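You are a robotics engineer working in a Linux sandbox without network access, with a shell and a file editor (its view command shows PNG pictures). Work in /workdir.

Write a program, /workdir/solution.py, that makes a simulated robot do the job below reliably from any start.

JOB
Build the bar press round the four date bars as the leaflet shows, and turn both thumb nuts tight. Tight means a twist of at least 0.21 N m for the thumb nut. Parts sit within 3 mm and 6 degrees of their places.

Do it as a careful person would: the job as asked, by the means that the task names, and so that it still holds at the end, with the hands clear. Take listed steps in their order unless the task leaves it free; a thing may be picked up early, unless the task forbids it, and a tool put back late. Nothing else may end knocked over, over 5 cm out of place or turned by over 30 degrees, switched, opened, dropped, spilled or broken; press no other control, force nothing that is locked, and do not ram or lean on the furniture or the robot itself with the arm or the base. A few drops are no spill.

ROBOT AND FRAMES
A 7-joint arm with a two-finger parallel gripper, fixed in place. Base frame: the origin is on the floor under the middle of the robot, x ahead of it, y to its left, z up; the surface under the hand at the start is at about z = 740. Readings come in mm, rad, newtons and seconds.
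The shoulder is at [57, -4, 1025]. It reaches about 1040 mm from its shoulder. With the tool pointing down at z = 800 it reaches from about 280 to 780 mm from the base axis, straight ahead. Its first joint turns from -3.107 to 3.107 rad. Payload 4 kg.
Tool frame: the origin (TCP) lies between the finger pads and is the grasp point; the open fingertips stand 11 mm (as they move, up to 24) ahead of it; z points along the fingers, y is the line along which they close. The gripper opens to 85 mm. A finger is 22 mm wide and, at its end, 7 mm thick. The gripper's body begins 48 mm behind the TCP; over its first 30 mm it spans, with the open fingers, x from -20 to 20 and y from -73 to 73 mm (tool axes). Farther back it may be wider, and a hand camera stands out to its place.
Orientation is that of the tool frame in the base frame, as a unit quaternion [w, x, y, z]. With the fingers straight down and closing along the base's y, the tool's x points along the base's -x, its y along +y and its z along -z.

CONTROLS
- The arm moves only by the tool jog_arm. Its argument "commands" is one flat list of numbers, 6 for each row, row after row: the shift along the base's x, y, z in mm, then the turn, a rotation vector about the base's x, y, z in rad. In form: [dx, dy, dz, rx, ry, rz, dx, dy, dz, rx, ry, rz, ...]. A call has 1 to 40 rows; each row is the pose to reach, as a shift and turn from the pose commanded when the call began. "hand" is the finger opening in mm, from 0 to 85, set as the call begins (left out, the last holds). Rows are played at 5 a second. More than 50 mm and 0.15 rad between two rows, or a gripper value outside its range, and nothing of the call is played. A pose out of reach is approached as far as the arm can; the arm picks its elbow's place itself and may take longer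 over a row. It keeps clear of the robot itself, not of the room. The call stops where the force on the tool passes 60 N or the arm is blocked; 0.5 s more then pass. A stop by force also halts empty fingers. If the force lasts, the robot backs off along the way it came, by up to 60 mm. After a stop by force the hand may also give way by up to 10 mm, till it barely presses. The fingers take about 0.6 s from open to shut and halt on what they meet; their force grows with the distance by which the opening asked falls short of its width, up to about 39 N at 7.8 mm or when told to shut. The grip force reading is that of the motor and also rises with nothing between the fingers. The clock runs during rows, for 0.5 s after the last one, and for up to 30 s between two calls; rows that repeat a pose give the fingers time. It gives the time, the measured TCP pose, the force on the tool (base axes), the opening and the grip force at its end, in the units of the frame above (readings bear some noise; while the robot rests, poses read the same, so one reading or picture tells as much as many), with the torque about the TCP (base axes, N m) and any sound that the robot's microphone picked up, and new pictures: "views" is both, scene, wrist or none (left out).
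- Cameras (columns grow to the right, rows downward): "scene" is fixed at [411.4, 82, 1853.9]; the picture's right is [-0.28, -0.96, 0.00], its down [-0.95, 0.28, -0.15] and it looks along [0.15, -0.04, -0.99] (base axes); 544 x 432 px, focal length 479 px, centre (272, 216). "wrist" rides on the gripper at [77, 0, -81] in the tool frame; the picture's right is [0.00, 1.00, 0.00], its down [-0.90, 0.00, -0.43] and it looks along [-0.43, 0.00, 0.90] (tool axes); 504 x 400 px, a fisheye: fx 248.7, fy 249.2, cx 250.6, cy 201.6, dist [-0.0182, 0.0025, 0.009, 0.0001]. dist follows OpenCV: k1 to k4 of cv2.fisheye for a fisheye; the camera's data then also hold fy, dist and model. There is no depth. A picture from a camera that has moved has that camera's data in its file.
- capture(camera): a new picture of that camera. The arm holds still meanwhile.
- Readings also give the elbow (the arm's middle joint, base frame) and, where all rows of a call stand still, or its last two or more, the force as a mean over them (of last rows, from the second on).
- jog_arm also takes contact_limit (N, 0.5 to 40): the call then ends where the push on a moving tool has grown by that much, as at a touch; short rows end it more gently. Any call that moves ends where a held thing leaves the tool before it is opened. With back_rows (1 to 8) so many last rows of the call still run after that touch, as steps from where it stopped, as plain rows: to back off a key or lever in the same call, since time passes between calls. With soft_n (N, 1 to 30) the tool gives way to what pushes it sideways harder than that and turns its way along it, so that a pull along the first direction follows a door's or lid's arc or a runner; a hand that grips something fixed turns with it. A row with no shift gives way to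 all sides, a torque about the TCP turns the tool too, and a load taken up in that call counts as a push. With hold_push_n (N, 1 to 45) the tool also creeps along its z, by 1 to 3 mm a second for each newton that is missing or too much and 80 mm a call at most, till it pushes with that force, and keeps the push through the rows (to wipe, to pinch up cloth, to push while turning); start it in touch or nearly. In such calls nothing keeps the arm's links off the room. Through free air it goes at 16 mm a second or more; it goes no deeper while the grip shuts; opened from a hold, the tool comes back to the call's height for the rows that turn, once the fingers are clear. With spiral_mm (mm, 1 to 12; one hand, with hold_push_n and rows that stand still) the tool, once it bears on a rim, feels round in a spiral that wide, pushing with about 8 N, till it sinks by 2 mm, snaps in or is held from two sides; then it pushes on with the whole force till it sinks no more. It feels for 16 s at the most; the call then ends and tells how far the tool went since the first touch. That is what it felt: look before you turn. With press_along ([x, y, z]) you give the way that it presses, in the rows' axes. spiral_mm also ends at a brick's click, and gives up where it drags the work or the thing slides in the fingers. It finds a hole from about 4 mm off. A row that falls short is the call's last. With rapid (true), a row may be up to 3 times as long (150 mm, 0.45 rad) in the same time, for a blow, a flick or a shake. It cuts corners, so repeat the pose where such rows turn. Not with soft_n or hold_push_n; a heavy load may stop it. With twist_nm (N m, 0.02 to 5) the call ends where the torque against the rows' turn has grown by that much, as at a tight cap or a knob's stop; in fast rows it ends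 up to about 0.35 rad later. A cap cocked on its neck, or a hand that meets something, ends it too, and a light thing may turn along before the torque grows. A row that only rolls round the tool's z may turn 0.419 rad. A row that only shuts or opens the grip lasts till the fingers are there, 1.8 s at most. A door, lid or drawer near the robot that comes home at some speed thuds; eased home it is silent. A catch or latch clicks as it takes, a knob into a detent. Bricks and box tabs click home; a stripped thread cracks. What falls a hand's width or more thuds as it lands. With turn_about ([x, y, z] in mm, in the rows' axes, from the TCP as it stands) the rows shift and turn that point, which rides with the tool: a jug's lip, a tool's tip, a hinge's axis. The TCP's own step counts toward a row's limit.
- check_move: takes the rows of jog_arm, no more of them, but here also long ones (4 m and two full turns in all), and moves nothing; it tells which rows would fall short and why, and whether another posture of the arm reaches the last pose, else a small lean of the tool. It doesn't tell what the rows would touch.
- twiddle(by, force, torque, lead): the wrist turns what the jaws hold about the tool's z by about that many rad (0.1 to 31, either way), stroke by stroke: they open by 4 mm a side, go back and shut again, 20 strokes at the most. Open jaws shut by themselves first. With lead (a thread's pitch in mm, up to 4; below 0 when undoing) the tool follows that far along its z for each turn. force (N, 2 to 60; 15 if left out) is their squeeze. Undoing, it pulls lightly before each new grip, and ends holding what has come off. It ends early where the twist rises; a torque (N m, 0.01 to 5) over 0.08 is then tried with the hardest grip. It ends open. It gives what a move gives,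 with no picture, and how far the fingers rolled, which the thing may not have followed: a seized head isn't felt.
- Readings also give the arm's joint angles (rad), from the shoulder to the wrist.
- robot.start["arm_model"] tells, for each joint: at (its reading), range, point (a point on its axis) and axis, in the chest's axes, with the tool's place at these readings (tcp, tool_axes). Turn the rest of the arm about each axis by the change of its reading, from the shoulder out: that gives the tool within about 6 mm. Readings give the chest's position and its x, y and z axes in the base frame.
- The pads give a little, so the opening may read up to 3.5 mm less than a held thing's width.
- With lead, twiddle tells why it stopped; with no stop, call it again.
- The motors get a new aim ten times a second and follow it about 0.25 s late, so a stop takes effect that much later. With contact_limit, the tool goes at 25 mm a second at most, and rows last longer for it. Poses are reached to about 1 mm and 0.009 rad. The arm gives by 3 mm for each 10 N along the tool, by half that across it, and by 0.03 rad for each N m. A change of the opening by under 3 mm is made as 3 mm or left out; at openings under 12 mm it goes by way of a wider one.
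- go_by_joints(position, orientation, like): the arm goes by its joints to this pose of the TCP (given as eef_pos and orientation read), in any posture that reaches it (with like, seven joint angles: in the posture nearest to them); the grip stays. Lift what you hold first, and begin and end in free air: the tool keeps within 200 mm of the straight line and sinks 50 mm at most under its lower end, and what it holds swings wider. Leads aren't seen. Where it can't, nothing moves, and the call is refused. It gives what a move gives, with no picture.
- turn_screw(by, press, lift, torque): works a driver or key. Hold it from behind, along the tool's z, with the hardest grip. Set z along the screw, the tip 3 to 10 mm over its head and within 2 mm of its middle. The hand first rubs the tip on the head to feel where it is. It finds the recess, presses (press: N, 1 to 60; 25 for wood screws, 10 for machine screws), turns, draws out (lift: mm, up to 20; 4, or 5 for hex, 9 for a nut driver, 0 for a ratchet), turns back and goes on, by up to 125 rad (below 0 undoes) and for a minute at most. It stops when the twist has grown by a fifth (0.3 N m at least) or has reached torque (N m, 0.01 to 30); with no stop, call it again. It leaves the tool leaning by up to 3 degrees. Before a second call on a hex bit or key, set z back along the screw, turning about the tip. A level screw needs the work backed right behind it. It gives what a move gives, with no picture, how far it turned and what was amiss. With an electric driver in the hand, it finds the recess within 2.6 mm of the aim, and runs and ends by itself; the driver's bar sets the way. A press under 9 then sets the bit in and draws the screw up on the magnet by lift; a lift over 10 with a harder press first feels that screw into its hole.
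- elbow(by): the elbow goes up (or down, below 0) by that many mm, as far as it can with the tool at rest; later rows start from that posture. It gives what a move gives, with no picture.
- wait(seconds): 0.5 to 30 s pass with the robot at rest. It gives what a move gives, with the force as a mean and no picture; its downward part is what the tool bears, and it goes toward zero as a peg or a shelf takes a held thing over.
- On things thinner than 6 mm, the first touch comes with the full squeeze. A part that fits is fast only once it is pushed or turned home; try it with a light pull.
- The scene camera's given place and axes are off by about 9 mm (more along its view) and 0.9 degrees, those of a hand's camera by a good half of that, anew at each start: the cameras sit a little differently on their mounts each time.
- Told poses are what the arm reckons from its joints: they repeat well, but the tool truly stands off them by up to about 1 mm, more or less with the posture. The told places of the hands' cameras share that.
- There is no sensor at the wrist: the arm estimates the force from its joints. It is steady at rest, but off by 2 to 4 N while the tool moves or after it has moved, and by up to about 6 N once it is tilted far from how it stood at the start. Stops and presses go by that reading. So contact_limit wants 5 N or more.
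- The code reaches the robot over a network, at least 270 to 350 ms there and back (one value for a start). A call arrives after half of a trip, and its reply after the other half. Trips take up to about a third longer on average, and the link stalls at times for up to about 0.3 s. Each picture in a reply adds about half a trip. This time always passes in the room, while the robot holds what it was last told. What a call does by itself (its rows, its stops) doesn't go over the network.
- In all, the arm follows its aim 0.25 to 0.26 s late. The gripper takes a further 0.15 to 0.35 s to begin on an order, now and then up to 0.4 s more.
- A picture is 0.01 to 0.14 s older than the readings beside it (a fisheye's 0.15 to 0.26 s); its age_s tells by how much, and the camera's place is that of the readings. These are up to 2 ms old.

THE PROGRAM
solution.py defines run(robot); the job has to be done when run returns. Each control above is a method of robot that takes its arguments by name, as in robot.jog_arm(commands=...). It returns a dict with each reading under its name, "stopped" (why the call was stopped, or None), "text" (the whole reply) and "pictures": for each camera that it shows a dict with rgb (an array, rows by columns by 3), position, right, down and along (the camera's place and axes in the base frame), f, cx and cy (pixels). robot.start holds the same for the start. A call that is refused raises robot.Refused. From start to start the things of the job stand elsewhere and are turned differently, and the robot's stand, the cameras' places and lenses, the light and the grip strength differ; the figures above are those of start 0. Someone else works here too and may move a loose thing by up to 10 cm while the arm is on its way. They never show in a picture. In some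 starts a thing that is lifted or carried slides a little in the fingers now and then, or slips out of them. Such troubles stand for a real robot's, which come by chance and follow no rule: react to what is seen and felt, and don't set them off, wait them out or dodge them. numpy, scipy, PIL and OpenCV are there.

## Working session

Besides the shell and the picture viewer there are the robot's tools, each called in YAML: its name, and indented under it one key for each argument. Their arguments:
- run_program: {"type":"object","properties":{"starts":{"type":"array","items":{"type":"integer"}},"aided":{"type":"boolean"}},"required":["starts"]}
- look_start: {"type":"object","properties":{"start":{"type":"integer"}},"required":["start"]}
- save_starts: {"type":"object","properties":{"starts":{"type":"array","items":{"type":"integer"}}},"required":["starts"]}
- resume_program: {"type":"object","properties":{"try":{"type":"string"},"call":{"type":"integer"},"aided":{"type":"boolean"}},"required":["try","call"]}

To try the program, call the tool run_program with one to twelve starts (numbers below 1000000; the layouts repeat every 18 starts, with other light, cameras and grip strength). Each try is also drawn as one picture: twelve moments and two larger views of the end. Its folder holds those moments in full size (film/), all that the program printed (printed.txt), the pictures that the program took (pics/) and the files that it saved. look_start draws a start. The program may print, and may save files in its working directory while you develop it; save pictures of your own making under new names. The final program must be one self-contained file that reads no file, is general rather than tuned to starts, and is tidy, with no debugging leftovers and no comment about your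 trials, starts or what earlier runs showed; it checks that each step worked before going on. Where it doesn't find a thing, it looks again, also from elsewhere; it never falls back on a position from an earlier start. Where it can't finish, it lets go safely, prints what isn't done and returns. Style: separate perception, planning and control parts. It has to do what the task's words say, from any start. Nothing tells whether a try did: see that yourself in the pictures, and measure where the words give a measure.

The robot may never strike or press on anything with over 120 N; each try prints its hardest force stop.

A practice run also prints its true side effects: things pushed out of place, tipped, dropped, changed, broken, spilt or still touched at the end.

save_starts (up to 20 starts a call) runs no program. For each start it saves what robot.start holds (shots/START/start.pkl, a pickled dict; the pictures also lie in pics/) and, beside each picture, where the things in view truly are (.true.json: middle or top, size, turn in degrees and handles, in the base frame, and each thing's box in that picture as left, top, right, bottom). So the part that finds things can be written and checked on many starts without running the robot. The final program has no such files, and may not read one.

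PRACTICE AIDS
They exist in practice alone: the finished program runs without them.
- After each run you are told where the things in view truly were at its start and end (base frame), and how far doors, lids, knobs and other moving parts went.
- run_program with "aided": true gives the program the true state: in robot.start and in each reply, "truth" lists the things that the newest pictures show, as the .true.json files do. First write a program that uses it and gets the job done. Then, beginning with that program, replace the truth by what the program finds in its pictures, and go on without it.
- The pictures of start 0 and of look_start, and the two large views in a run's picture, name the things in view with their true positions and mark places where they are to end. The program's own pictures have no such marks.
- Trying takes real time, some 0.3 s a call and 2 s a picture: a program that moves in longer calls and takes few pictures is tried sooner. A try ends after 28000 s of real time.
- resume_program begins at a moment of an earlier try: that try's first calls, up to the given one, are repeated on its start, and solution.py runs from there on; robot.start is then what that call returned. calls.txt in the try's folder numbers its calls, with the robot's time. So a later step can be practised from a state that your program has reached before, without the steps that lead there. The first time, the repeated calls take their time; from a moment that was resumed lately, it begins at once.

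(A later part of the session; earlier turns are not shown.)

```bash
cd /workdir; cat src/40_plan.py src/50_arm.py
```

```text
# ======================================================================================================
# Planning
# ======================================================================================================

DOWN = pose(turn=Y * np.pi)
SHOULDER = np.array([60.0, 0.0, 1025.0])
WRIST_LENGTH = 310.0
EASY_REACH, FULL_REACH = 712.0, 724.0  # from the shoulder to the wrist
SAFE_Z = TABLE_Z + STUD_TOP + 14  # the hand and its load travel above this
LEAFLET_SLOPE = 60 * DEG


@dataclass
class Handling:
    """How a kind of part is held and put in."""
    width: float  # between the pads
    tip: float  # the fingertips' height over its foot
    offsets: tuple  # where along it the fingers may take it
    rim: float  # the height over its seat at which it enters
    squeeze: float = 0.0  # by how much soft food is squeezed; hard parts get the full grip

    @property
    def shut(self):
        return self.width - self.squeeze if self.squeeze else 0.0


HANDLING = {
    WALL: Handling(16, 11, (0, 17.5, -17.5, 35, -35), 15),
    PLATE: Handling(4, 17, (0, 12, -12, 22, -22), 28),
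    BAR: Handling(27, 12, (0, 9, -9, 18, -18), 32, squeeze=2.7),
    BLOCK: Handling(18, 17, (0, 8, -8), 12),
    BEAM: Handling(28, 3.5, (0, 20, -20, 35, -35), 37),
    SPACER: Handling(22, 2, (0,), 23),
    NUT: Handling(29, 4.7, (0,), 11),
}
FLOOR = BASE_TOP + 0.7
SEAT_HEIGHTS = {WALL: FLOOR, PLATE: FLOOR, BAR: FLOOR, BLOCK: FLOOR + 20, BEAM: FLOOR + 54, SPACER: FLOOR + 68,
                NUT: FLOOR + 80.3}


def all_seats(scene, shape):
    """The places of this kind of part in the press; plates and cells go by the walls as they stand."""
    base, height = scene.base.place, SEAT_HEIGHTS[shape]
    if shape is WALL:
        return [base @ pose((0, -PIN_Y, height)), base @ pose((0, PIN_Y, height), Z * np.pi)]
    if shape is BEAM:
        return [base @ pose(Z * height)]
    if shape in (SPACER, NUT):
        return [base @ pose((x, 0, height)) for x in (-STUD_X, STUD_X)]
    right, left = sorted((inverse(base) @ wall.place for wall in scene.built if wall.shape is WALL),
                         key=lambda wall: wall[1, 3])
    seats = []
    for x in GROOVES if shape is PLATE else CELLS:
        one, two = apply(right, (x, 8, 28)), apply(left, (-x, 8, 28))
        seats.append(base @ pose((*(one + two)[:2] / 2, height), Z * heading(two - one)))
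    return seats


def free_seats(scene, shape):
    taken = [thing.place[:2, 3] for thing in scene.built if thing.shape is shape]
    return [seat for seat in all_seats(scene, shape) if all(np.linalg.norm(seat[:2, 3] - t) > 12 for t in taken)]


def closest_equal(thing, place):
    """Of the places in which the thing looks as it does, the one that is turned least from this place."""
    if thing.shape.turns > 2:
        middle = pose(thing.centre, turn_between(place[:3, 2], thing.place[:3, 2])) @ pose(turn=place[:3, :3])
        return middle @ pose(-thing.shape.centre)
    return max(thing.shape.equals(thing.place), key=lambda equal: equal[:3, 0] @ place[:3, 0])


def misfit(thing, place):
    """How far the thing is from the place: the shift of its middle, and its turn."""
    turn = rotation_vector(inverse(place) @ closest_equal(thing, place))
    return np.linalg.norm(thing.centre - apply(place, thing.shape.centre)), np.linalg.norm(turn)


def lean_and_yaw(tool):
    """Splits the tool's turn into a yaw of the tool pointing down and a lean that follows it."""
    lean = turn_between(-Z, tool[:3, 2])
    return lean, heading((pose(turn=-lean) @ tool @ DOWN)[:3, 0])


def tool_pose(position, yaw, lean=(0, 0, 0)):
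    return pose(position, lean) @ pose(turn=Z * yaw) @ DOWN


def middle_yaw(position):
    """The yaw at which the last joint stands in the middle of its range."""
    return np.pi + heading(position - SHOULDER)


def wrist_offset(tool):
    return apply(tool, -WRIST_LENGTH * Z) - SHOULDER


def within_reach(tool):
    """The pose, leaning as far as it must for the arm to reach it with ease."""
    while np.linalg.norm(wrist_offset(tool)) > EASY_REACH and tool[2, 2] < -0.5:
        axis = unit(np.cross(tool[:3, 2], wrist_offset(tool)))
        tool = nudged(tool, pose(tool[:3, 3]), np.array([0, 0, 0, *axis * 0.01]))
    return tool


def posture_cost(tool):
    wrist = wrist_offset(tool)
    turn = abs(wrap(lean_and_yaw(tool)[1] - middle_yaw(tool[:3, 3]))) / DEG
    if np.linalg.norm(wrist) > FULL_REACH or np.hypot(*wrist[:2]) < 240 or turn > 155:
        return np.inf
    return 0.3 * max(0, np.linalg.norm(wrist) - EASY_REACH) + 0.01 * turn + 0.1 * max(0, turn - 115)


@functools.lru_cache(maxsize=None)
def hand_points(gap):
    spacings = [10] + 2 * [4, 6, 8, 8] + [20, 12]
    return np.vstack([solid.surface(spacing) for solid, spacing in zip(gripper(gap) + WRIST, spacings)])


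class Room:
    """What the hand has to keep clear of."""

    def __init__(self, scene, without=None):
        self.scene = scene
        supports = scene.mats + scene.racks
        self.solids = [(solid, 2.0 if thing in supports else 5.0)
                       for thing in scene.things if thing is not without for solid in thing.solids()]
        self.middles = np.array([solid.place[:3, 3] for solid, _ in self.solids])
        self.radii = np.array([np.linalg.norm(solid.half) for solid, _ in self.solids])
        sideways = [thing.centre[1] for thing in scene.things]
        self.right = min(scene.low[1] - 35, min(sideways) - 110)
        self.left = max(scene.high[1] + 35, max(sideways) + 110)

    def crowding(self, points):
        """0 if the points are well clear, more the tighter it gets, and infinite where they touch."""
        height = points[:, 2] - TABLE_Z
        leaflet = height * np.cos(LEAFLET_SLOPE) - (points[:, 0] - self.scene.high[0] + 10) * np.sin(LEAFLET_SLOPE)
        gaps = [(height.min(), 2.0), (leaflet.min(), 8.0),
                (min(points[:, 1].min() - self.right, self.left - points[:, 1].max()), 8.0)]
        points = points[height < STUD_TOP + 15]
        if len(points):
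            outside = np.maximum(0, np.maximum(points.min(0) - self.middles, self.middles - points.max(0)))
            near = np.flatnonzero(np.linalg.norm(outside, axis=1) < self.radii + 5)
            gaps += [(self.solids[k][0].distance(points).min(), self.solids[k][1]) for k in near]
        if min(gap for gap, _ in gaps) < 0.8:
            return np.inf
        return sum(0.5 * max(0, wanted - gap) ** 2 for gap, wanted in gaps)

    def cost(self, tool, gap, way=Z):
        """How hard it is for the hand to stand there with this opening, coming from that way."""
        cost = posture_cost(tool)
        for back in (0, 20) if np.isfinite(cost) else ():
            cost += self.crowding(apply(shifted(tool, back * way), hand_points(round(gap))))
        return cost


@dataclass
class Pick:
    tool: np.ndarray
    opening: float
    grip: np.ndarray  # the part's place in the tool's frame once it is held
    handling: Handling
    cost: float
    turn_over: np.ndarray = None  # the turn that sets a toppled part up again


def release_opening(handling):
    return min(85, max(handling.width + 6, 13))


def best_seat(room, shape, grip, seats):
    """The cost and the place of the seat that is best reached with this grip. Soft food is let go above it."""
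    handling = HANDLING[shape]
    options = [(np.inf, None, None)]
    goals = [(seat, goal) for seat in seats for goal in shape.equals(seat)]
    for seat, goal in sorted(goals, key=lambda pair: posture_cost(pair[1] @ inverse(grip)))[:8]:
        for more in (0, 2, 4) if shape is BAR else (0,):
            drop = handling.rim - handling.tip + 3 + more if shape is BAR else 0
            tool = shifted(goal, drop * Z) @ inverse(grip)
            cost = room.cost(tool, release_opening(handling)) + 2 * more
            cost += posture_cost(shifted(tool, Z * (handling.rim + 5 - drop))) + 0.2 * tilt(tool @ DOWN) / DEG
            options.append((cost, goal, drop))
    return min(options, key=lambda option: option[0])


def grasps(shape):
    """The tool's poses in the part's frame that hold it, each with a cost, cheapest first."""
    handling = HANDLING[shape]
    pitches = (0, 8, -8, 16, -16) if shape.turns <= 2 else (0, 10, -10)
    options = []
    for yaw, offset, pitch, higher in itertools.product(np.arange(max(2, shape.turns)) * 2 * np.pi / max(2, shape.turns),
                                                        handling.offsets, pitches, (0, 2, 4)):
        tip = pose((offset, 0, handling.tip + higher), Z * yaw) @ pose(turn=Y * pitch * DEG) @ DOWN
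        cost = 0.1 * abs(offset) + abs(pitch) * (3 if shape.turns > 2 else 0.4) + 3 * higher
        options.append((cost, tip @ pose(-Z * finger_reach(handling.width))))
    return sorted(options, key=lambda option: option[0])


def best_approach(room, tool, handling, rolls):
    """The cost, pose and opening for taking hold there. Rolled fingers set the part straight as they shut."""
    pads = tool @ pose(Z * (finger_reach(handling.width) - 6))
    best = (np.inf, None, None)
    for roll, spare in itertools.product(rolls, (18, 12, 8)):
        rolled = nudged(tool, pads, np.array([0, 0, 0, roll * DEG, 0, 0]))
        opening = min(85, handling.width + spare + abs(roll) / 3)
        cost = 0.7 * abs(roll) + 0.04 * (18 - spare) ** 2 + 0.1 * tilt(rolled @ DOWN) / DEG
        if cost + posture_cost(rolled) < best[0]:
            way = -rolled[:3, 2]
            cost += room.cost(rolled, opening, way)
            cost += room.crowding(apply(rolled, hand_points(round(handling.width + 2))))
            best = min(best, (cost, rolled, opening), key=lambda option: option[0])
    return best


def plan_pick(scene, part, seats):
    """The best way to take the part so that it can go into one of the seats, or with no seats just to take it."""
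    if tilt(part.place) > 50 * DEG:
        return plan_turn_over(scene, part)
    room, handling, best = Room(scene, part), HANDLING[part.shape], None
    for cost, grasp in grasps(part.shape):
        if best and cost > best.cost - 0.5:
            break
        taking, tool, opening = best_approach(room, part.place @ grasp, handling, (0, 5, -5, 10, -10, 15, -15, 20, -20))
        cost += taking
        if seats and np.isfinite(cost):
            cost += best_seat(room, part.shape, inverse(grasp), seats)[0]
        if cost < (best.cost if best else np.inf):
            best = Pick(tool, opening, inverse(grasp), handling, cost)
    return best


def plan_turn_over(scene, part):
    """A leaning hold on the ends of a toppled part, from which the hand can swing it upright."""
    room, shape, best = Room(scene, part), part.shape, None
    axis = unit(np.cross(part.place[:3, 2], Z))
    width = shape.size[0]
    if shape.turns <= 2:
        which = np.argmax(np.abs(axis @ part.place[:3, :2]))
        axis, width = part.place[:3, which] * np.sign(axis @ part.place[:3, which]), shape.size[which]
    if width > 80:
        return None
    handling = Handling(width, 0, (0,), 0, HANDLING[shape].squeeze)
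    swing = min(tilt(part.place), 90 * DEG)
    for side, lean, short, deeper in itertools.product((1, -1), (25, 35, 45, 55), (0, 12, 24), (4, 1, -2)):
        along = pose(turn=-axis * lean * DEG)[:3, :3] @ unit(-Z + axis * axis[2])
        tip = pose(part.centre, np.column_stack([np.cross(side * axis, along), side * axis, along]))
        grasp = tip @ pose(Z * (deeper - finger_reach(width)))
        cost, tool, opening = best_approach(room, grasp, handling, (0,))
        turn = axis * (swing - short * DEG)
        grip = inverse(grasp) @ part.place
        cost += 0.5 * short - 2 * deeper
        if cost < (best.cost if best else np.inf):
            aside = spare_place(room, shape, (pose(turn=turn) @ part.place)[:3, :3], grip, handling, part.centre)
            if aside is not None:
                best = Pick(tool, opening, grip, handling, cost, turn)
    return best


def spare_place(room, shape, turn, grip, handling, near):
    """A free and flat place near by on which the held part can be put down, turned so but for its yaw."""
    scene = room.scene
    lying = [pose(turn=Z * yaw) @ shape.resting(turn) for yaw in np.array([0, 45, -45, 90, -90, 180]) * DEG]
    lying = [place for place in lying if apply(place @ inverse(grip), hand_points(round(handling.width)))[:, 2].min() > 1]
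    spots = np.stack(np.meshgrid(*[np.arange(a + 40, b - 40, 20) for a, b in zip(scene.low, scene.high)]), -1).reshape(-1, 2)
    for spot in sorted(spots, key=lambda spot: np.linalg.norm(spot - near[:2]) + 0.3 * np.linalg.norm(spot - SHOULDER[:2])):
        for place in lying:
            outline = apply(place, shape.skin[::3]) * (1, 1, 0)
            outline = (*spot, 0) + outline + 10 * unit(outline)
            ground = scene.ground(outline, scene.mats + scene.racks + [scene.base])
            on_table = np.all((outline[:, :2] > scene.low + 10) & (outline[:, :2] < scene.high - 10))
            if on_table and np.ptp(ground) < 1 and ground[0] < TABLE_Z + MAT.size[2] + 1:
                place = shifted(place, (*spot, ground[0]))
                if (room.crowding(outline + Z * (ground[0] + 9)) < 1
                        and room.cost(place @ inverse(grip), min(85, handling.width + 18)) < 10):
                    return place
    return None


def raised(tool, load):
    """The pose, as high as it must be for the fingers and these points of their load to pass over everything."""
    tips = apply(tool, np.vstack([load, hand_points(40)]))
    return shifted(tool, Z * max(0, SAFE_Z - tips[:, 2].min()))


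def camera_at(camera, position, yaw, pitch=0.0):
    """The tool's pose that puts the camera there; the pitch swings its view from the fingers outward."""
    tool = tool_pose((0, 0, 0), yaw) @ pose(turn=Y * pitch)
    for _ in range(3):
        tool = within_reach(shifted(tool, position - apply(tool, camera.mount[:3, 3])))
    return tool


def survey_poses(camera, again):
    """Views that together show the table; they differ each time that it is looked over again."""
    shift = 35 * np.array([np.sin(2.1 * again), np.sin(1.3 * again)])
    spots = [(490, 120), (490, 380), (690, 360), (720, 120), (720, -120), (690, -340), (490, -340), (490, -120)]
    return [camera_at(camera, np.array([*(spot + shift), TABLE_Z + 320 - 30 * (again % 2)]), np.pi) for spot in spots]


def calibration_poses(camera, base):
    """Views of the base from all round, with the tool leaning this way and that."""
    top = apply(base.place, Z * BASE_TOP)
    poses = []
    for yaw, pitch, height in ((-130, 22, 230), (-70, -8, 215), (-40, 28, 200), (0, 5, 260), (40, 28, 200),
                               (70, -8, 215), (130, 22, 230)):
        yaw = middle_yaw(top) + yaw * DEG
        sight = (tool_pose((0, 0, 0), yaw) @ pose(turn=Y * (pitch + 14) * DEG) @ camera.mount)[:3, 2]
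        tool = camera_at(camera, top + sight * height / sight[2], yaw, pitch * DEG)
        poses.append(within_reach(raised(tool, np.zeros((1, 3)))))
    return poses


def pull_needed(scene):
    """The shift of the base that brings its far stud within the reach of a hand that points straight down."""
    studs = [tool_pose(seat[:3, 3] + Z * (HANDLING[NUT].rim + 35), 0) for seat in all_seats(scene, NUT)]
    far = max((wrist_offset(tool) for tool in studs), key=np.linalg.norm)
    if np.linalg.norm(far) < FULL_REACH - 2:
        return np.zeros(3)
    return -unit(far * (1, 1, 0)) * min(40, np.linalg.norm(far) - EASY_REACH)


# ======================================================================================================
# Control: the arm
# ======================================================================================================

class Trouble(Exception):
    """A step didn't work; the table has to be looked over before it is tried again."""


class Arm:
    def __init__(self, robot):
        self.robot = robot
        self.camera = Camera(robot.start)
        self.load = np.zeros((1, 3))  # points of what the hand holds, in the tool's frame
        self.yaw = middle_yaw(np.array(robot.start["eef_pos"])) + robot.start["joint angles"][6]
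        self.read(robot.start)

    def read(self, reply):
        self.reply = reply
        self.tool = tool_place(reply)
        self.gap = reply["finger_gap"]
        expected = middle_yaw(self.tool[:3, 3]) + reply["joint angles"][6]
        self.yaw = expected + wrap(lean_and_yaw(self.tool)[1] - expected)
        return reply

    def jog(self, rows, **options):
        return self.read(self.robot.jog_arm(commands=[float(value) for row in rows for value in row], **options))

    def rows_to(self, target, step):
        """Rows along a straight line; the yaw goes the way round that the last joint allows."""
        lean, yaw = lean_and_yaw(target)
        middle = middle_yaw(target[:3, 3])
        yaw = self.yaw + wrap(yaw - self.yaw) if abs(wrap(yaw - self.yaw)) < 0.3 else middle + wrap(yaw - middle)
        start = np.array([*self.tool[:3, 3], *lean_and_yaw(self.tool)[0], self.yaw])
        way = np.array([*target[:3, 3], *lean, yaw]) - start
        whole = abs(way[6]) < 2.4
        way = way if whole else way * 2 / abs(way[6])
        count = int(np.clip(np.ceil(max(np.linalg.norm(way[:3]) / step, (np.linalg.norm(way[3:6]) + abs(way[6])) / 0.13)), 1, 37))
        rows = []
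        for point in start + np.linspace(0, 1, count + 1)[1:, None] * way:
            turn = rotation_vector(tool_pose(point[:3], point[6], point[3:6]) @ inverse(self.tool))
            rows.append([*(point[:3] - start[:3]), *turn])
        return rows, whole

    def move(self, target, step=40, look=False, **options):
        """Goes there in a straight line. Tells whether it got there without a stop."""
        while True:
            rows, whole = self.rows_to(target, step)
            views = "wrist" if look and whole else "none"
            if self.jog(rows + rows[-1:] * (2 if look else 1), views=views, **options)["stopped"]:
                return False
            if whole:
                return True

    def feel(self, target, step, limit=6, **options):
        """Goes there by steps of this length, but stops at a touch. Tells whether it touched nothing."""
        return self.move(target, step, contact_limit=limit, **options)

    def error(self, target):
        """How far the tool is off: in mm, with its turn taken at a hand's length."""
        return np.linalg.norm(target[:3, 3] - self.tool[:3, 3]) + 80 * np.linalg.norm(rotation_vector(inverse(target) @ self.tool))

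    def rise(self, **options):
        """Goes straight up to where the hand and its load pass over everything."""
        above = raised(self.tool, self.load)
        if above[2, 3] > self.tool[2, 3] + 3:
            if np.linalg.norm(wrist_offset(above)) > FULL_REACH:
                above = raised(within_reach(above), self.load)
            self.move(above, 25, **options)

    def travel(self, target, **options):
        """Goes over everything to the place above the target."""
        self.rise()
        above = raised(target, self.load)
        if np.linalg.norm(wrist_offset(above)) > FULL_REACH:
            above = raised(within_reach(above), self.load)
        if not self.move(above, **options) or self.error(above) > 15:
            raise Trouble(f"the arm didn't get there: {self.reply['stopped']}")

    def set_hand(self, opening):
        self.jog([[0] * 6] * 4, hand=float(opening))

    def view(self):
        """The picture of the last move, or else a new one."""
        if "wrist" not in self.reply["pictures"] or self.reply["stopped"]:
            self.jog([[0] * 6] * 2, views="wrist")
        return View(self.camera, self.reply)

    def look_from(self, target, **options):
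        self.travel(target, look=True, **options)
        return self.view()
```

```bash
cd /workdir; cat src/60_job.py dev/dbg.py; cat nn.sh mk.sh; ls src
```

```text
# ======================================================================================================
# Control: the job
# ======================================================================================================

ATTEMPTS = 4
THREAD_PITCH = 1.25
TIGHT = 0.32  # N m; well over the twist that is asked for


class Unfinished(Exception):
    """The job can't be taken any further."""


def search_pattern(step):
    """Offsets in ever wider rings round a guess."""
    return [np.zeros(3)] + [ring * step * out for ring in (1, 2, 3) for out in circle(6 * ring, 0.5 * ring)]


class Builder:
    def __init__(self, robot):
        self.arm = Arm(robot)
        self.scene = None
        self.surveys = 0
        self.held = None  # the part in the hand
        self.pick = None  # the pick that took it
        self.grip = None  # its place in the tool's frame, as last measured

    # Looking

    def survey(self):
        options = {} if self.held else {"hand": 85}
        views = [self.arm.look_from(tool, **options) for tool in survey_poses(self.arm.camera, self.surveys)]
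        self.surveys += 1
        return views

    def get_bearings(self):
        """Finds the table, the base and the parts, and the camera's true place on the hand."""
        camera = self.arm.camera
        for _ in range(4):
            views = self.survey()
            camera.balance(views)
            self.scene = scene = find_scene(views)
            if scene is None:
                continue
            round_base = [self.arm.look_from(tool) for tool in calibration_poses(camera, scene.base)]
            scene.base = calibrate(camera, scene.base, round_base + nearest_views(views, scene.base, 3))
            if scene.base.score > 0.5:
                scene.mats = [fit([mat], views, spread_of(4, 0.1, 0, 2))[0] for mat in scene.mats]
                scene.find_loose(views)
                return
            camera.mount = camera.told_mount
        raise Unfinished("the base wasn't found")

    def take_stock(self):
        """Looks the whole table over again."""
        for _ in range(3):
            views = self.survey()
            if self.scene.find_press(views):
                if not self.held:
                    self.scene.find_loose(views)
                return
        raise Unfinished("the press wasn't found again")

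    def study(self, part):
        """Looks at a loose part from both sides and fits it anew."""
        arm, scene = self.arm, self.scene
        yaw = heading(part.place[:3, 0]) if part.shape.turns <= 2 else middle_yaw(part.centre)
        yaw = min((yaw, yaw + np.pi), key=lambda yaw: abs(wrap(yaw - middle_yaw(part.centre))))
        room, views = Room(scene), []
        for side in (-1, 1):
            poses = [within_reach(raised(tool_pose(part.centre, yaw) @ pose((-15, side * by, 0)), arm.load))
                     for by in (60, 30, 0, -25)]
            clear = [tool for tool in poses if room.crowding(apply(tool, hand_points(60))) < 5]
            views.append(arm.look_from((clear or poses[2:])[0], hand=60))
        self.update(part, scene.settle(part, views, 4, self.others(part), toppled=True))
        return views

    def others(self, part):
        return [thing for thing in self.scene.things if thing is not part]

    @staticmethod
    def update(part, fitted):
        if fitted.score < FOUND:
            raise Trouble(f"the {part.shape.name} isn't where it was")
        part.place, part.score = fitted.place, fitted.score

    # Taking and putting down

    def plan(self, part):
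        pick = plan_pick(self.scene, part, free_seats(self.scene, part.shape)) or plan_pick(self.scene, part, [])
        if pick is None:
            raise Trouble(f"there is no way to take the {part.shape.name}")
        return pick

    def take(self, part):
        """Looks at the part, takes it and lifts it."""
        arm = self.arm
        views = self.study(part)
        for _ in range(3):
            pick = self.plan(part)
            top = apply(part.place, part.shape.skin)[:, 2].max()
            back = (top + 10 - apply(pick.tool, Z * finger_reach(pick.opening))[2]) / -pick.tool[2, 2]
            before = pick.tool @ pose(-Z * back)
            arm.travel(before, hand=pick.opening)
            if not arm.feel(before, 8, 8, look=True):
                raise Trouble(f"something is in the way above the {part.shape.name}")
            planned = Thing(part.shape, part.place)
            self.update(part, self.scene.settle(part, views + [arm.view()], 2, self.others(part)))
            if fit([part], [arm.view()], spread_of(1, 1, 1, 1), self.others(part))[0].score < FOUND:
                raise Trouble(f"the {part.shape.name} was moved")
            shift, turn = misfit(part, planned.place)
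            if shift < 3 and turn < 5 * DEG:
                break
        change = closest_equal(part, planned.place) @ inverse(planned.place)
        if not arm.feel(change @ pick.tool, 3, 6) and arm.error(change @ pick.tool) > 4:
            arm.move(before)
            raise Trouble(f"the fingers didn't get round the {part.shape.name}")
        arm.set_hand(pick.handling.shut)
        self.scene.loose.remove(part)
        off = inverse(arm.tool) @ change @ pick.tool
        pick.grip = pose(off[:3, 3] * (1, 0, 1), rotation_vector(off) * Y) @ pick.grip
        self.held, self.pick, self.grip = part, pick, pick.grip
        arm.load = apply(pick.grip, part.shape.skin)
        self.check_hold()
        arm.move(shifted(arm.tool, 20 * Z), 5)
        self.check_hold()
        arm.rise()
        self.check_hold()

    def check_hold(self):
        handling, gap = self.pick.handling, self.arm.gap
        least = handling.shut + 0.5 if handling.squeeze else max(2, handling.width - 3.5)
        if not least < gap < handling.width + 3:
            raise Trouble(f"the {self.held.shape.name} isn't held as it should be (opening {gap:.1f} mm)")

    def measure_hold(self, view):
        """Fits the held part in the view. Tells whether it has slid in the fingers."""
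        self.check_hold()
        fitted, slid = fit_held(self.held.shape, self.pick.grip, view, self.scene.press)
        if fitted.score < 0.3:
            raise Trouble(f"the {self.held.shape.name} doesn't show in the hand")
        self.grip = inverse(view.tool) @ fitted.place
        self.held.place, self.arm.load = fitted.place, apply(self.grip, self.held.shape.skin)
        if slid:
            self.pick.grip = self.grip
        return slid

    def let_go(self):
        """Opens the hand and takes it up."""
        arm = self.arm
        arm.set_hand(release_opening(self.pick.handling))
        self.held.place = arm.tool @ self.grip
        self.held, arm.load = None, np.zeros((1, 3))
        arm.rise(look=True)

    def put_aside(self):
        """Puts the held part down on a free place, upright as far as the hold allows."""
        arm, scene, part, pick = self.arm, self.scene, self.held, self.pick
        arm.rise()
        room, now = Room(scene), arm.tool @ pick.grip
        if pick.turn_over is None:
            turn = pose(turn=turn_between(now[:3, 2], Z)) @ now
        else:
            turn = pose(turn=pick.turn_over) @ part.place
        if part.shape is PLATE and pick.turn_over is None:
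            empty = [slot for slot in scene.rack_slots()
                     if all(np.linalg.norm(thing.place[:2, 3] - slot[:2, 3]) > 20 for thing in scene.loose)]
            place = best_seat(Room(replace(scene, racks=[])), PLATE, pick.grip, empty)[1]
        else:
            place = spare_place(room, part.shape, turn[:3, :3], pick.grip, pick.handling, now[:3, 3])
        if place is None:
            place = shifted(now, Z * (TABLE_Z - apply(now, part.shape.skin)[:, 2].min()))
        tool = place @ inverse(pick.grip)
        arm.travel(tool)
        arm.feel(shifted(tool, 15 * Z), 8, 8)
        arm.feel(shifted(tool, Z * (1.5 if pick.handling.squeeze else -3)), 1, 5)
        self.let_go()
        scene.loose.append(scene.rested(part))
        return scene.loose[-1]

    def recover(self):
        """Frees the hand and looks the table over."""
        if self.held is not None:
            if self.arm.gap > self.pick.handling.shut + 0.5 + (0 if self.pick.handling.squeeze else 1):
                self.put_aside()
            else:
                self.held, self.arm.load = None, np.zeros((1, 3))
        self.take_stock()

    # Building

    def over_seat(self):
        """Brings the held part above its seat and looks at both. Gives the seat, in the base's frame, and the drop."""
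        arm, scene, shape = self.arm, self.scene, self.held.shape
        for _ in range(4):
            _, seat, drop = best_seat(Room(scene), shape, self.grip, free_seats(scene, shape))
            if seat is None or (shape is NUT and (tilt(self.grip @ DOWN) > 4 * DEG or abs(self.grip[0, 3]) > 2.5)):
                break
            before = scene.base.place
            view = arm.look_from(seat @ inverse(self.grip))
            slid = self.measure_hold(view)
            if not scene.follow_press([view], spread_of(3, 0.3, 0.1, 1.5), [self.held]):
                self.take_stock()
            elif misfit(scene.base, before)[0] < 8 and not slid:
                return inverse(before) @ seat, drop
        return None, None

    def tool_for(self, seat, height, offset=(0, 0, 0)):
        """The tool's pose that holds the part at this height over the seat."""
        return shifted(self.scene.base.place @ seat, offset + Z * height) @ inverse(self.grip)

    def height_over(self, seat):
        return (inverse(self.scene.base.place @ seat) @ self.arm.tool @ self.grip)[2, 3]

    def aim(self, seat, offset):
        """Measures the held part against the press from a little above the rim, and brings it down to the rim.

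        The joints have some play, so every step goes downward.
        """
        arm, rim = self.arm, self.pick.handling.rim
        for _ in range(3):
            arm.feel(self.tool_for(seat, rim + 12), 8, 8, look=True)
            view = arm.view()
            slid = self.measure_hold(view)
            if not self.scene.follow_press([view], spread_of(1.5, 0.3, 0.1, 0.7), [self.held]):
                raise Trouble("the press was moved")
            if not slid:
                break
        arm.feel(self.tool_for(seat, rim + 3, offset), 3, 8)

    def insert(self, seat, drop):
        """Lowers the held part into its seat, trying round about where it catches on the rim."""
        arm, shape, rim = self.arm, self.held.shape, self.pick.handling.rim
        for offset in [np.zeros(3)] + search_pattern(0.8)[:5]:
            self.aim(seat, offset)
            entered = arm.feel(self.tool_for(seat, rim - 6, offset), 1, 8)
            if not entered and shape is not BAR:
                arm.jog([[0] * 6] * 2, hold_push_n=8, spiral_mm=3)
                entered = self.height_over(seat) < rim - 3.5
            if entered and not (shape.turns <= 2 and self.measure_hold(arm.view())):
                arm.feel(shifted(arm.tool, -Z * (self.height_over(seat) - (drop or -4))), 1.5, 8)
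                if self.height_over(seat) < drop + 2.5:
                    return
            arm.move(shifted(arm.tool, Z * (rim + 20 - self.height_over(seat))), 5)
        raise Trouble(f"the {shape.name} doesn't go in")

    def check_seated(self, part, seat):
        """Looks whether the part that was let go sits in its seat, and counts it to the press."""
        scene, view = self.scene, self.arm.view()
        guess = Thing(part.shape, scene.base.place @ seat)
        scene.follow_press([view], spread_of(1.5, 0.3, 0.1, 0.7), [guess])
        guess = Thing(part.shape, scene.base.place @ seat)
        seated = fit([guess], [view], spread_of(0.7, 0.2, 0.3, 0.7), scene.press)[0]
        free = fit([guess], [view], spread_of(2, 5, 5, 3), scene.press)[0]
        shift, turn = misfit(free, guess.place)
        if seated.score < FOUND or (free.score > seated.score + 0.1 and (shift > 3 or turn > 5 * DEG)):
            raise Trouble(f"the {part.shape.name} doesn't sit in its place")
        scene.built.append(seated)

    def build_in(self, shape):
        """Takes one part of this kind and builds it in."""
        part = None
        for attempt in range(ATTEMPTS):
            try:
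                parts = sorted((thing for thing in self.scene.loose if thing.shape is shape),
                               key=lambda thing: np.linalg.norm(thing.centre - SHOULDER) + 500 * tilt(thing.place))
                if not parts:
                    raise Trouble(f"no {shape.name} is to be seen")
                part = part if part in parts else parts[attempt // 2 % len(parts)]
                self.take(part)
                seat, drop = self.over_seat() if self.pick.turn_over is None else (None, None)
                if seat is None:
                    part = self.put_aside()
                elif shape is NUT:
                    return self.screw_on(seat)
                else:
                    self.insert(seat, drop)
                    self.let_go()
                    return self.check_seated(part, seat)
            except Trouble as trouble:
                print(f"{trouble}; looking again")
                self.recover()
        raise Unfinished(f"a {shape.name} isn't built in")

    def pull_base_near(self):
        """Draws the base closer by its near stud if the far one is out of reach."""
        arm, scene = self.arm, self.scene
        pull = pull_needed(scene)
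        if not pull.any():
            return
        stud = min((apply(scene.base.place, (x, 0, STUD_TOP - 22)) for x in (-STUD_X, STUD_X)),
                   key=lambda point: np.linalg.norm(point - SHOULDER))
        tool = tool_pose(stud, heading(pull) + np.pi / 2)
        if scene.follow_press([arm.look_from(tool, hand=40)], spread_of(3, 0.3, 0.1, 1.5)) and arm.feel(tool, 5):
            arm.set_hand(0)
            arm.move(shifted(arm.tool, pull), 2)
            arm.set_hand(40)
            scene.move_press(shifted(scene.base.place, pull))
        arm.rise(look=True)
        if not scene.follow_press([arm.view()], spread_of(4, 0.3, 0.1, 3)):
            self.take_stock()

    # The nuts

    def screw_on(self, seat):
        arm, nut, rim = self.arm, self.held, self.pick.handling.rim
        for offset in search_pattern(0.8)[:3]:
            self.aim(seat, offset)
            arm.feel(self.tool_for(seat, rim - 6, offset), 0.5, 6)
            arm.jog([[0] * 6] * 2, hold_push_n=8, spiral_mm=3)
            if self.height_over(seat) < rim - 1.3:
                break
            arm.move(shifted(arm.tool, 20 * Z), 5)
        else:
            raise Trouble("the nut doesn't go onto the stud")
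        self.held, arm.load = None, np.zeros((1, 3))
        for _ in range(8):
            reply = arm.read(arm.robot.twiddle(by=31, lead=THREAD_PITCH))
            if reply["stopped"]:
                break
        arm.rise(look=True)
        self.check_seated(nut, seat)

    def tighten(self):
        arm = self.arm
        for nut in 2 * [thing for thing in self.scene.built if thing.shape is NUT]:
            tool = tool_pose(nut.place[:3, 3] + Z * (HANDLING[NUT].tip + finger_reach(29)), middle_yaw(nut.centre))
            arm.look_from(tool, hand=42)
            arm.feel(tool, 4)
            for _ in range(4):
                if arm.read(arm.robot.twiddle(by=31, lead=THREAD_PITCH, torque=TIGHT))["stopped"]:
                    break
            arm.rise(look=True)

    def build(self):
        self.get_bearings()
        self.pull_base_near()
        for shape, count in PARTS.items():
            for _ in range(count):
                self.build_in(shape)
        self.tighten()


def run(robot):
    builder = Builder(robot)
    try:
        builder.build()
        print("The press is built and both nuts are tight.")
    except (Unfinished, Trouble, robot.Refused) as reason:
        print(f"Not finished: {reason}")
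    builder.arm.rise()


# ---------------- development only ----------------
import pickle as _pk, time as _tm, traceback as _tb
np.set_printoptions(suppress=True, linewidth=220, precision=2)
_LOG=[]; _CALLS=[]; _NOTES=[]; _FITS=[]
def _d(t): return f"{t.shape.name} {t.centre[0]:.1f} {t.centre[1]:.1f} {t.centre[2]:.1f} y{heading(t.place[:3,0])/DEG:.1f} t{tilt(t.place)/DEG:.1f} s{t.score:.2f}"
def _note(*a): _NOTES.append(f"[{len(_LOG)-1}] "+' '.join(str(x) for x in a))
def _truth(t):
    for r in _LOG[::-1]:
        if r.get('truth'):
            c=[q for q in r['truth'] if t.shape.name.replace('beam','bridge') in q['name'] and np.linalg.norm(t.centre-q['centre'])<25]
            if c: q=min(c,key=lambda q:np.linalg.norm(t.centre-q['centre'])); return f"| true d{t.centre-q['centre']} y{q['yaw']:.0f} t{q['tilt']}"
            return '| ?'
    return ''
def _keep(tag,views,things): _FITS.append((len(_LOG)-1,tag,[v.n for v in views],[(t.shape.name,t.place.copy(),t.score) for t in things]))
class _Robot:
    def __init__(s,r): s._r=r; s.start=r.start; s.Refused=r.Refused; _LOG.append(r.start); _CALLS.append(('start',{})); r.start['n']=0
    def __getattr__(s,name):
        def call(**kw):
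            r=getattr(s._r,name)(**kw); r['n']=len(_LOG); _LOG.append(r); _CALLS.append((name,kw))
            l,y=lean_and_yaw(tool_place(r)); st=(r['stopped'] or '')
            st='TOUCH' if 'changed by as much' in st else st[:250]
            k={a:(round(b,1) if isinstance(b,float) else b) for a,b in kw.items() if a!='commands' and b!='none'}
            c=np.array(kw['commands'][-6:-3]) if 'commands' in kw else ''
            _NOTES.append(f"   {len(_LOG)-1} {name[:3]} {r['time_s']:.0f}s {c} {k or ''} -> {r['eef_pos']} l{l[:2]/DEG} y{y/DEG:.1f} F{r['force']} g{r['finger_gap']}/{r['finger_force']} q7 {r['joint angles'][6]} {st} {r.get('fingers rolled','')}")
            return r
        return call
def _wrap(owner,name,after=None,before=None):
    f=getattr(owner,name) if owner is not None else globals()[name]
    def g(*a,**k):
        if before: before(*a,**k)
        r=f(*a,**k)
        if after: after(r,*a,**k)
        return r
    if owner is None: globals()[name]=g
    else: setattr(owner,name,g)
_S={'deep':0}
_wrap(View,'__init__',lambda r,s,c,rep: setattr(s,'n',rep.get('n')))
def _a(r,s,g,v,*a,**k):
    if not _S['deep']: _note('settle',_d(r),_truth(r)); _keep('settle',v,[r])
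_wrap(Scene,'settle',_a)
def _a(r,s,v): _S['deep']=0; _note('loose',len(s.loose),s.low,s.high,'; '.join(_d(t) for t in s.things)); _keep('survey',v,s.things)
_wrap(Scene,'find_loose',_a,lambda *a:_S.update(deep=1))
def _a(r,s,v,*a): _note('press',r,'moved',(s.base.place-_S['b'])[:3,3],_d(s.base)); _keep('press',v,s.press)
_wrap(Scene,'follow_press',_a,lambda s,*a:_S.update(b=s.base.place.copy()))
def _a(r,shape,grip,view,*a):
    r,sl=r; g=inverse(view.tool)@r.place; _note('held SLID' if sl else 'held',_d(r),'d',apply(g,shape.centre)-apply(grip,shape.centre),rotation_vector(g@inverse(grip))/DEG,_truth(r)); _keep('held',[view],[r])
_wrap(None,'fit_held',_a)
def _a(r,c,b,v): _note('calib',_d(r),c.mount[:3,3],rotation_vector(inverse(c.told_mount)@c.mount)/DEG,_truth(r)); _S['mount']=c.mount; _S['wood']=c.wood
_wrap(None,'calibrate',_a)
def _a(r,sc,part,seats):
    if r is None: _note('plan none',len(seats))
    else: g=inverse(r.grip); _note('plan',f'cost {r.cost:.1f} open {r.opening:.0f} at',apply(g,Z*finger_reach(r.handling.width)),'lean',np.round(tilt(g@DOWN)/DEG),'tool lean',np.round(tilt(r.tool@DOWN)/DEG),r.turn_over,f'{_tm.process_time()-_S["t"]:.1f}s')
_wrap(None,'plan_pick',_a,lambda *a:_S.update(t=_tm.process_time()))
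def _a(r,s,part,seat): t=s.scene.built[-1]; _note('SEATED',_d(t),'off',(inverse(s.scene.base.place@seat)@t.place)[:3,3],_truth(t)); _keep('seated',[s.arm.view()],s.scene.press)
_wrap(Builder,'check_seated',_a)
_wrap(Builder,'height_over',lambda r,s,seat:_note('height %.1f'%r,(inverse(s.scene.base.place@seat)@s.arm.tool@s.grip)[:2,3]))
_wrap(Builder,'build_in',None,lambda s,shape:_note('=====',shape.name))
_wrap(Builder,'put_aside',None,lambda s:_note('PUT ASIDE'))
_wrap(Trouble,'__init__',None,lambda s,*a:_note('TROUBLE',*a))
_run=run
def run(robot):
    t=_tm.time()
    try: _run(_Robot(robot))
    except Exception: _NOTES.append(_tb.format_exc()); print(_tb.format_exc()[-600:])
    print('calls',len(_LOG),'pics',sum(bool(r.get('pictures')) for r in _LOG),'robot s',_LOG[-1]['time_s'],'real',round(_tm.time()-t),'cpu',round(_tm.process_time()))
    open('notes.txt','w').write('\n'.join(_NOTES)+'\n')
    _pk.dump(_LOG,open('log.pkl','wb')); _pk.dump((_CALLS,_FITS,_S),open('dbg.pkl','wb'))
#!/bin/bash
# nn.sh run from to [all]: notes between calls
f=$(ls -d /workdir/runs/$1*/notes.txt | head -1)
awk -v a=${2:-0} -v b=${3:-99999} -v all=${4:-} '{n=$1; gsub(/[\[\]]/,"",n); if(n+0>=a && n+0<=b && (all!="" || $0 ~ /^\[/)) print}' $f | sed 's/  */ /g; s/\[ /[/g; s/ \]/]/g; s/.views.: .wrist./W/; s/.contact_limit./cl/' | cut -c1-${W:-190}
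#!/bin/bash
cd /workdir; cat src/[0-8]*.py > solution.py; [ "$1" = final ] || cat dev/dbg.py >> solution.py; python3 -c "import solution"; wc -l solution.py
10_geometry.py
20_models.py
30_camera.py
31_fit.py
32_find.py
40_plan.py
50_arm.py
60_job.py
```

```bash
cd /workdir; ./nn.sh 014_start7 | grep -n "=====\|TROUBLE\|SEATED\|SLID" | cut -c1-170 | head -70; ls runs/014_start7* | head -20; cat dev/h.py dev/v.py
```

```text
3:[16] ===== wall
15:[32] SEATED wall 461.8 86.0 764.5 y-100.6 t0.3 s0.81 off [-0.89 0.85 -0.1] | true d[-0.22 0.04 -0.48] y-101 t0
16:[32] ===== wall
28:[48] SEATED wall 555.8 67.7 764.7 y79.5 t0.2 s0.79 off [0.17 -0.49 -0.17] | true d[-0.21 -0.34 -0.27] y80 t0
29:[48] ===== plate
41:[64] SEATED plate 503.5 43.3 766.5 y168.6 t0.1 s0.74 off [-0.4 -0.54 -0.04] | true d[0.49 0.32 -0.48] y-101 t0
42:[64] ===== plate
54:[80] SEATED plate 509.8 77.6 766.8 y168.7 t0.1 s0.73 off [-0.11 -0.39 -0.04] | true d[0.76 0.57 -0.15] y-101 t0
55:[80] ===== plate
67:[96] SEATED plate 516.3 112.1 766.9 y168.3 t0.1 s0.73 off [-0.39 -0.42 -0.04] | true d[0.34 0.11 -0.1] y-101 t0
68:[96] ===== plate
80:[112] SEATED plate 496.3 8.6 766.1 y168.2 t0.0 s0.75 off [-0.24 -0.13 -0.02] | true d[0.25 0.65 -0.86] y-102 t0
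81:[112] ===== plate
93:[128] SEATED plate 522.2 146.0 766.8 y168.9 t0.0 s0.78 off [-0.06 0.19 -0.04] | true d[0.17 0.03 -0.16] y-101 t0
94:[128] ===== bar
98:[138] held SLID bar 503.3 60.5 861.2 y-10.7 t2.0 s0.70 d [-2.32 -0.3 4.4] [-0.04 -2.26 -0.04] | true d[-2.7 0.48 -4.75] y-101 t0
108:[147] TROUBLE the bar doesn't sit in its place
113:[163] TROUBLE the bar isn't held as it should be (opening 23.2 mm)
118:[180] held SLID bar 502.0 60.3 860.3 y168.7 t1.8 s0.66 d [-3.77 -0.28 5.54] [0.04 -1.67 -0.] | true d[-3.04 0.32 -4.65] y-101 t0
128:[189] TROUBLE the bar doesn't sit in its place
133:[206] held SLID bar 517.8 127.5 860.1 y168.0 t0.5 s0.50 d [-1.78 1.09 6.31] [-0.35 -0.84 0.95] | true d[-0.16 1.54 -6.95] y77 t17
143:[215] TROUBLE the bar doesn't sit in its place
calls.txt
dbg.pkl
film
film.png
log.pkl
notes.txt
pics
printed.txt
solution.py
"""offline harness: exec the src pieces"""
import glob, pickle, sys, time, os
os.environ['OMP_NUM_THREADS']='1'; os.environ['OPENBLAS_NUM_THREADS']='1'
_src=''.join(open(f).read() for f in sorted(glob.glob('/workdir/src/[0-8]*.py')))
open('/workdir/tmp/_all.py','w').write(_src)
sys.path.insert(0,'/workdir/tmp')
from _all import *
import _all
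np.set_printoptions(suppress=True,linewidth=200,precision=2)
SURV=[18,19,20,22,25,26,27,28,30,31,33,35]
def load(path):
    L=pickle.load(open(path,'rb')); cam=Camera(L[0]); vs=[]
    for r in L:
        if 'wrist' in r.get('pictures',{}):
            v=View(cam,r); v.r=r; v.rgb=r['pictures']['wrist']['rgb']; vs.append(v)
    return cam,vs,L
def truths(L):
    tr=[]
    for r in L:
        for t in r.get('truth',[]):
            if not any(q['name']==t['name'] and np.linalg.norm(np.subtract(q['centre'],t['centre']))<6 for q in tr): tr.append(t)
    return tr
def desc(t): return f"{t.shape.name:6s} {t.centre[0]:6.1f} {t.centre[1]:6.1f} {t.centre[2]:5.1f} yaw {heading(t.place[:3,0])/DEG:6.1f} tilt {tilt(t.place)/DEG:4.1f} s {t.score:.2f}"
COL={'mat':(255,255,255),'base':(255,0,255),'wall':(0,255,0),'plate':(255,0,0),'bar':(0,255,255),'block':(255,255,0),'beam':(255,0,255),'spacer':(0,255,0),'nut':(0,0,255)}
def show(v,things,scale=2,crop=None,label=True,others=None,r=12):
    x0,y0,x1,y1=crop or (0,0,504,400)
    im=cv2.resize(v.rgb[y0:y1,x0:x1],None,fx=scale,fy=scale,interpolation=cv2.INTER_CUBIC)
    for t in things:
        P=v.pixels(visible_edges(v,t,in_the_way(v,t,things if others is None else others)).points); c=COL.get(t.shape.name,(255,0,255))
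        for u in P: cv2.circle(im,(int(((u[0]-x0+.5)*scale-.5)*16),int(((u[1]-y0+.5)*scale-.5)*16)),r,c,-1,cv2.LINE_AA,4)
        if len(P) and label: u=(P.mean(0)-(x0,y0))*scale; cv2.putText(im,f'{t.score*100:.0f}',(int(u[0])-8,int(u[1])),0,.45,c,1,cv2.LINE_AA)
    return im
def around(v,t,things=None,size=(120,90),scale=3,**kw):
    c=np.clip(v.pixels(t.centre).astype(int),np.array(size)//2,np.array([504,400])-np.array(size)//2)
    return show(v,things or [t],scale,(c[0]-size[0]//2,c[1]-size[1]//2,c[0]+size[0]//2,c[1]+size[1]//2),**kw)
def save(ims,path,cols=2):
    if not isinstance(ims,list): ims=[ims]; cols=1
    h=max(i.shape[0] for i in ims); w=max(i.shape[1] for i in ims); rows=(len(ims)+cols-1)//cols
    W=np.zeros((rows*h,cols*w,3),np.uint8)
    for k,i in enumerate(ims): W[(k//cols)*h:(k//cols)*h+i.shape[0],(k%cols)*w:(k%cols)*w+i.shape[1]]=i
    cv2.imwrite(path,W[...,::-1])

SH={s.name:s for s in (MAT,RACK,BASE,WALL,PLATE,BAR,BLOCK,BEAM,SPACER,NUT)}
def loadrun(d):
    d=glob.glob(f'/workdir/runs/{d}*')[0] if not d.startswith('/') else d
    cam,vs,L=load(d+'/log.pkl'); C,F,S=pickle.load(open(d+'/dbg.pkl','rb'))
    cam.mount=S['mount']; cam.wood=S['wood']; V={v.r['n']:v for v in vs}
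    F=[(n,tag,ns,[Thing(SH[a],b,c) for a,b,c in th]) for n,tag,ns,th in F]
    return cam,V,L,C,F
"""v.py run n1 n2 ... [--c x0,y0,x1,y1] [--s scale] [--raw]: views with the fits made on them"""
from h import *
a=sys.argv[1:]; opt=lambda k,d:(a[a.index(k)+1] if k in a else d)
crop=tuple(map(int,opt('--c','0,0,504,400').split(','))); sc=float(opt('--s',1.5)); cols=int(opt('--n',2))
ns=[]
for x in a[1:]:
    if x.startswith('--'): break
    ns.append(x)
cam,V,L,C,F=loadrun(a[0]); ims=[]
for n in ns:
    raw=n.endswith('r'); n=int(n.rstrip('r')); th={}
    for k,tag,vn,t in F:
        if n in vn and not (tag=='survey' and th): th[tag]=t
    if 'seated' in th: th.pop('press',0)
    im=show(V[n],[] if raw else sum(th.values(),[]),sc,crop,r=10 if sc<3 else 14); cv2.putText(im,str(n),(5,20),0,.7,(255,255,255),2); ims.append(im)
save(ims,'/workdir/tmp/a.png',cols)
```

```bash
cd /workdir; ./nn.sh 014_start7 129 148 a; cd dev; python3 v.py 014_start7 138r 141r 147r 189r --s 1.4
```

```text
 129 jog 368s [0. 0. 3.13] -> [497.3, 150.4, 879.9] l[-1.81 -7.89] y168.8 F[2.3, 1.5, -0.7] g12.8/0.1 q7 -0.897 
 130 jog 371s [-70.68 195.78 -1.41] {W, 'hand': 60} -> [426.3, 346.7, 877.9] l[0. -0.] y179.5 F[1.1, -0.6, -1.4] g60.3/0.1 q7 -1.033 
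 131 jog 373s [-0.99 -120.51 0.59] {W, 'hand': 60} -> [425.4, 226.0, 878.7] l[0.11 -0.12] y179.1 F[0.8, 0.3, -0.7] g60.3/0.0 q7 -0.862 
[131] settle bar 440.3 286.4 757.3 y-0.8 t0.0 s0.80 | true d[0.29 0.4 -0.74] y-91 t0
[131] plan cost 3.0 open 45 at [0. 0. 12.] lean 0.0 tool lean 0.0 None 0.3s
 132 jog 375s [14.88 60.4 -0.21] {'hand': 45.0} -> [439.7, 286.5, 878.1] l[0. 0.11] y179.5 F[2.5, -1.6, -0.1] g45.2/0.2 q7 -0.932 
 133 jog 379s [0.58 -0.1 -79.06] {W, cl: 8} -> [441.0, 286.1, 799.4] l[0. 0.11] y179.0 F[-1.0, -0.3, -0.9] g45.2/0.0 q7 -0.986 
[133] settle bar 440.0 286.5 757.4 y-0.9 t0.0 s0.71 | true d[-0.01 0.45 -0.65] y-91 t0
 134 jog 382s [-1.02 0.35 -16.28] {cl: 6} -> [440.5, 287.3, 783.0] l[0. 0.11] y179.1 F[1.1, 1.3, -0.7] g45.2/0.0 q7 -0.998 
 135 jog 384s [0. 0. 0.] {'hand': 24.3} -> [440.7, 287.2, 783.4] l[0. 0.11] y179.1 F[1.5, 1.7, -0.5] g26.1/3.9 q7 -0.998 
 136 jog 386s [0. 0. 20.] -> [440.2, 286.9, 803.4] l[0. 0.11] y179.1 F[0.4, 0.9, -2.2] g26.1/4.0 q7 -1.0 
 137 jog 388s [0. 0. 88.66] -> [440.5, 287.0, 891.9] l[0. 0.11] y179.0 F[3.2, -0.9, -1.0] g26.1/4.2 q7 -0.927 
 138 jog 390s [66.31 -226.93 0.17] {W} -> [506.1, 59.6, 891.7] l[0.11 -0.01] y169.2 F[1.5, 1.7, 0.1] g26.1/4.2 q7 -0.559 
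[138] held SLID bar 503.3 60.5 861.2 y-10.7 t2.0 s0.70 d [-2.32 -0.3 4.4] [-0.04 -2.26 -0.04] | true d[-2.7 0.48 -4.75] y-101 t0
[138] press True moved [0. -0.48 -0.3] base 508.6 76.6 790.9 y79.2 t0.1 s0.65
 139 jog 392s [0. 0. 6.15] -> [506.1, 60.2, 898.0] l[0.11 -0.01] y169.2 F[1.3, 1.0, 1.5] g26.1/4.8 q7 -0.553 
 140 jog 393s [1.72 -1.19 -1.43] {W} -> [508.5, 59.1, 897.1] l[-0.43 -2.03] y168.7 F[0.3, 1.0, 0.6] g26.1/4.1 q7 -0.578 
[140] held bar 506.8 59.8 866.5 y-11.2 t0.0 s0.71 d [-0.01 -0.04 0.05] [0.01 0.01 -0.04] | true d[-2.22 0.8 -5.49] y-101 t2
[140] press True moved [-0.02 0.52 0.08] base 508.6 77.1 790.9 y79.2 t0.1 s0.65
 141 jog 397s [-0.67 0.37 -61.9] {W, cl: 8} -> [507.1, 59.3, 834.6] l[-0.33 -2.04] y168.2 F[0.6, 1.5, -0.9] g26.1/4.0 q7 -0.653 
[141] held bar 505.5 60.2 804.0 y-11.7 t0.2 s0.67 d [0.06 -0.2 0.06] [0.19 0.03 0.01] | true d[-2.52 1.17 -4.99] y-102 t2
[141] press True moved [-0.08 -0.2 -0.21] base 508.4 77.0 790.7 y79.2 t0.1 s0.65
 142 jog 399s [0.49 -0.03 -8.59] {cl: 8} -> [508.0, 59.4, 826.4] l[-0.32 -2.04] y168.7 F[2.5, 0.4, 1.5] g26.1/4.2 q7 -0.653 
 143 jog 402s [-0.41 -0.13 -9.39] {cl: 8} -> [507.6, 58.6, 817.2] l[-0.79 -2.11] y168.6 F[0.8, -1.1, -1.4] g26.1/4.4 q7 -0.668 
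 144 jog 403s [0. 0. 0.] {W} -> [507.5, 58.6, 817.0] l[-0.79 -2.11] y168.6 F[0.6, -1.1, -1.3] g26.1/4.3 q7 -0.668 
[144] held bar 505.7 59.0 786.5 y-11.6 t0.6 s0.59 d [-0.11 -0. -0.05] [-0.13 -0.15 0.31] | true d[-2.34 1.04 -5.49] y-101 t2
[144] height 26.1 [-0.08 -1.09]
 145 jog 405s [0. 0. -3.09] {cl: 8} -> [507.5, 58.4, 814.0] l[-0.79 -2.11] y168.6 F[-0.4, -0.1, 0.8] g26.1/3.9 q7 -0.67 
[145] height 23.1 [-0.05 -1.28]
 146 jog 407s [0. 0. 0.] {'hand': 33.0} -> [507.5, 58.4, 814.0] l[-0.79 -2.11] y168.6 F[-0.3, -0.2, 1.3] g32.5/0.1 q7 -0.67 
 147 jog 409s [0. 0. 65.07] {W} -> [507.7, 58.9, 878.9] l[-0.79 -2.11] y168.6 F[1.7, -0.5, -1.5] g32.5/0.1 q7 -0.606 
[147] press True moved [0.15 0.07 0.05] base 508.6 77.0 790.8 y79.2 t0.1 s0.65
[147] TROUBLE the bar doesn't sit in its place
 148 jog 411s [-62.67 94.39 65.14] {W, 'hand': 85} -> [444.2, 153.6, 944.3] l[0.23 -0.11] y179.9 F[0.0, 0.4, -0.8] g84.7/0.1 q7 -0.599 
```

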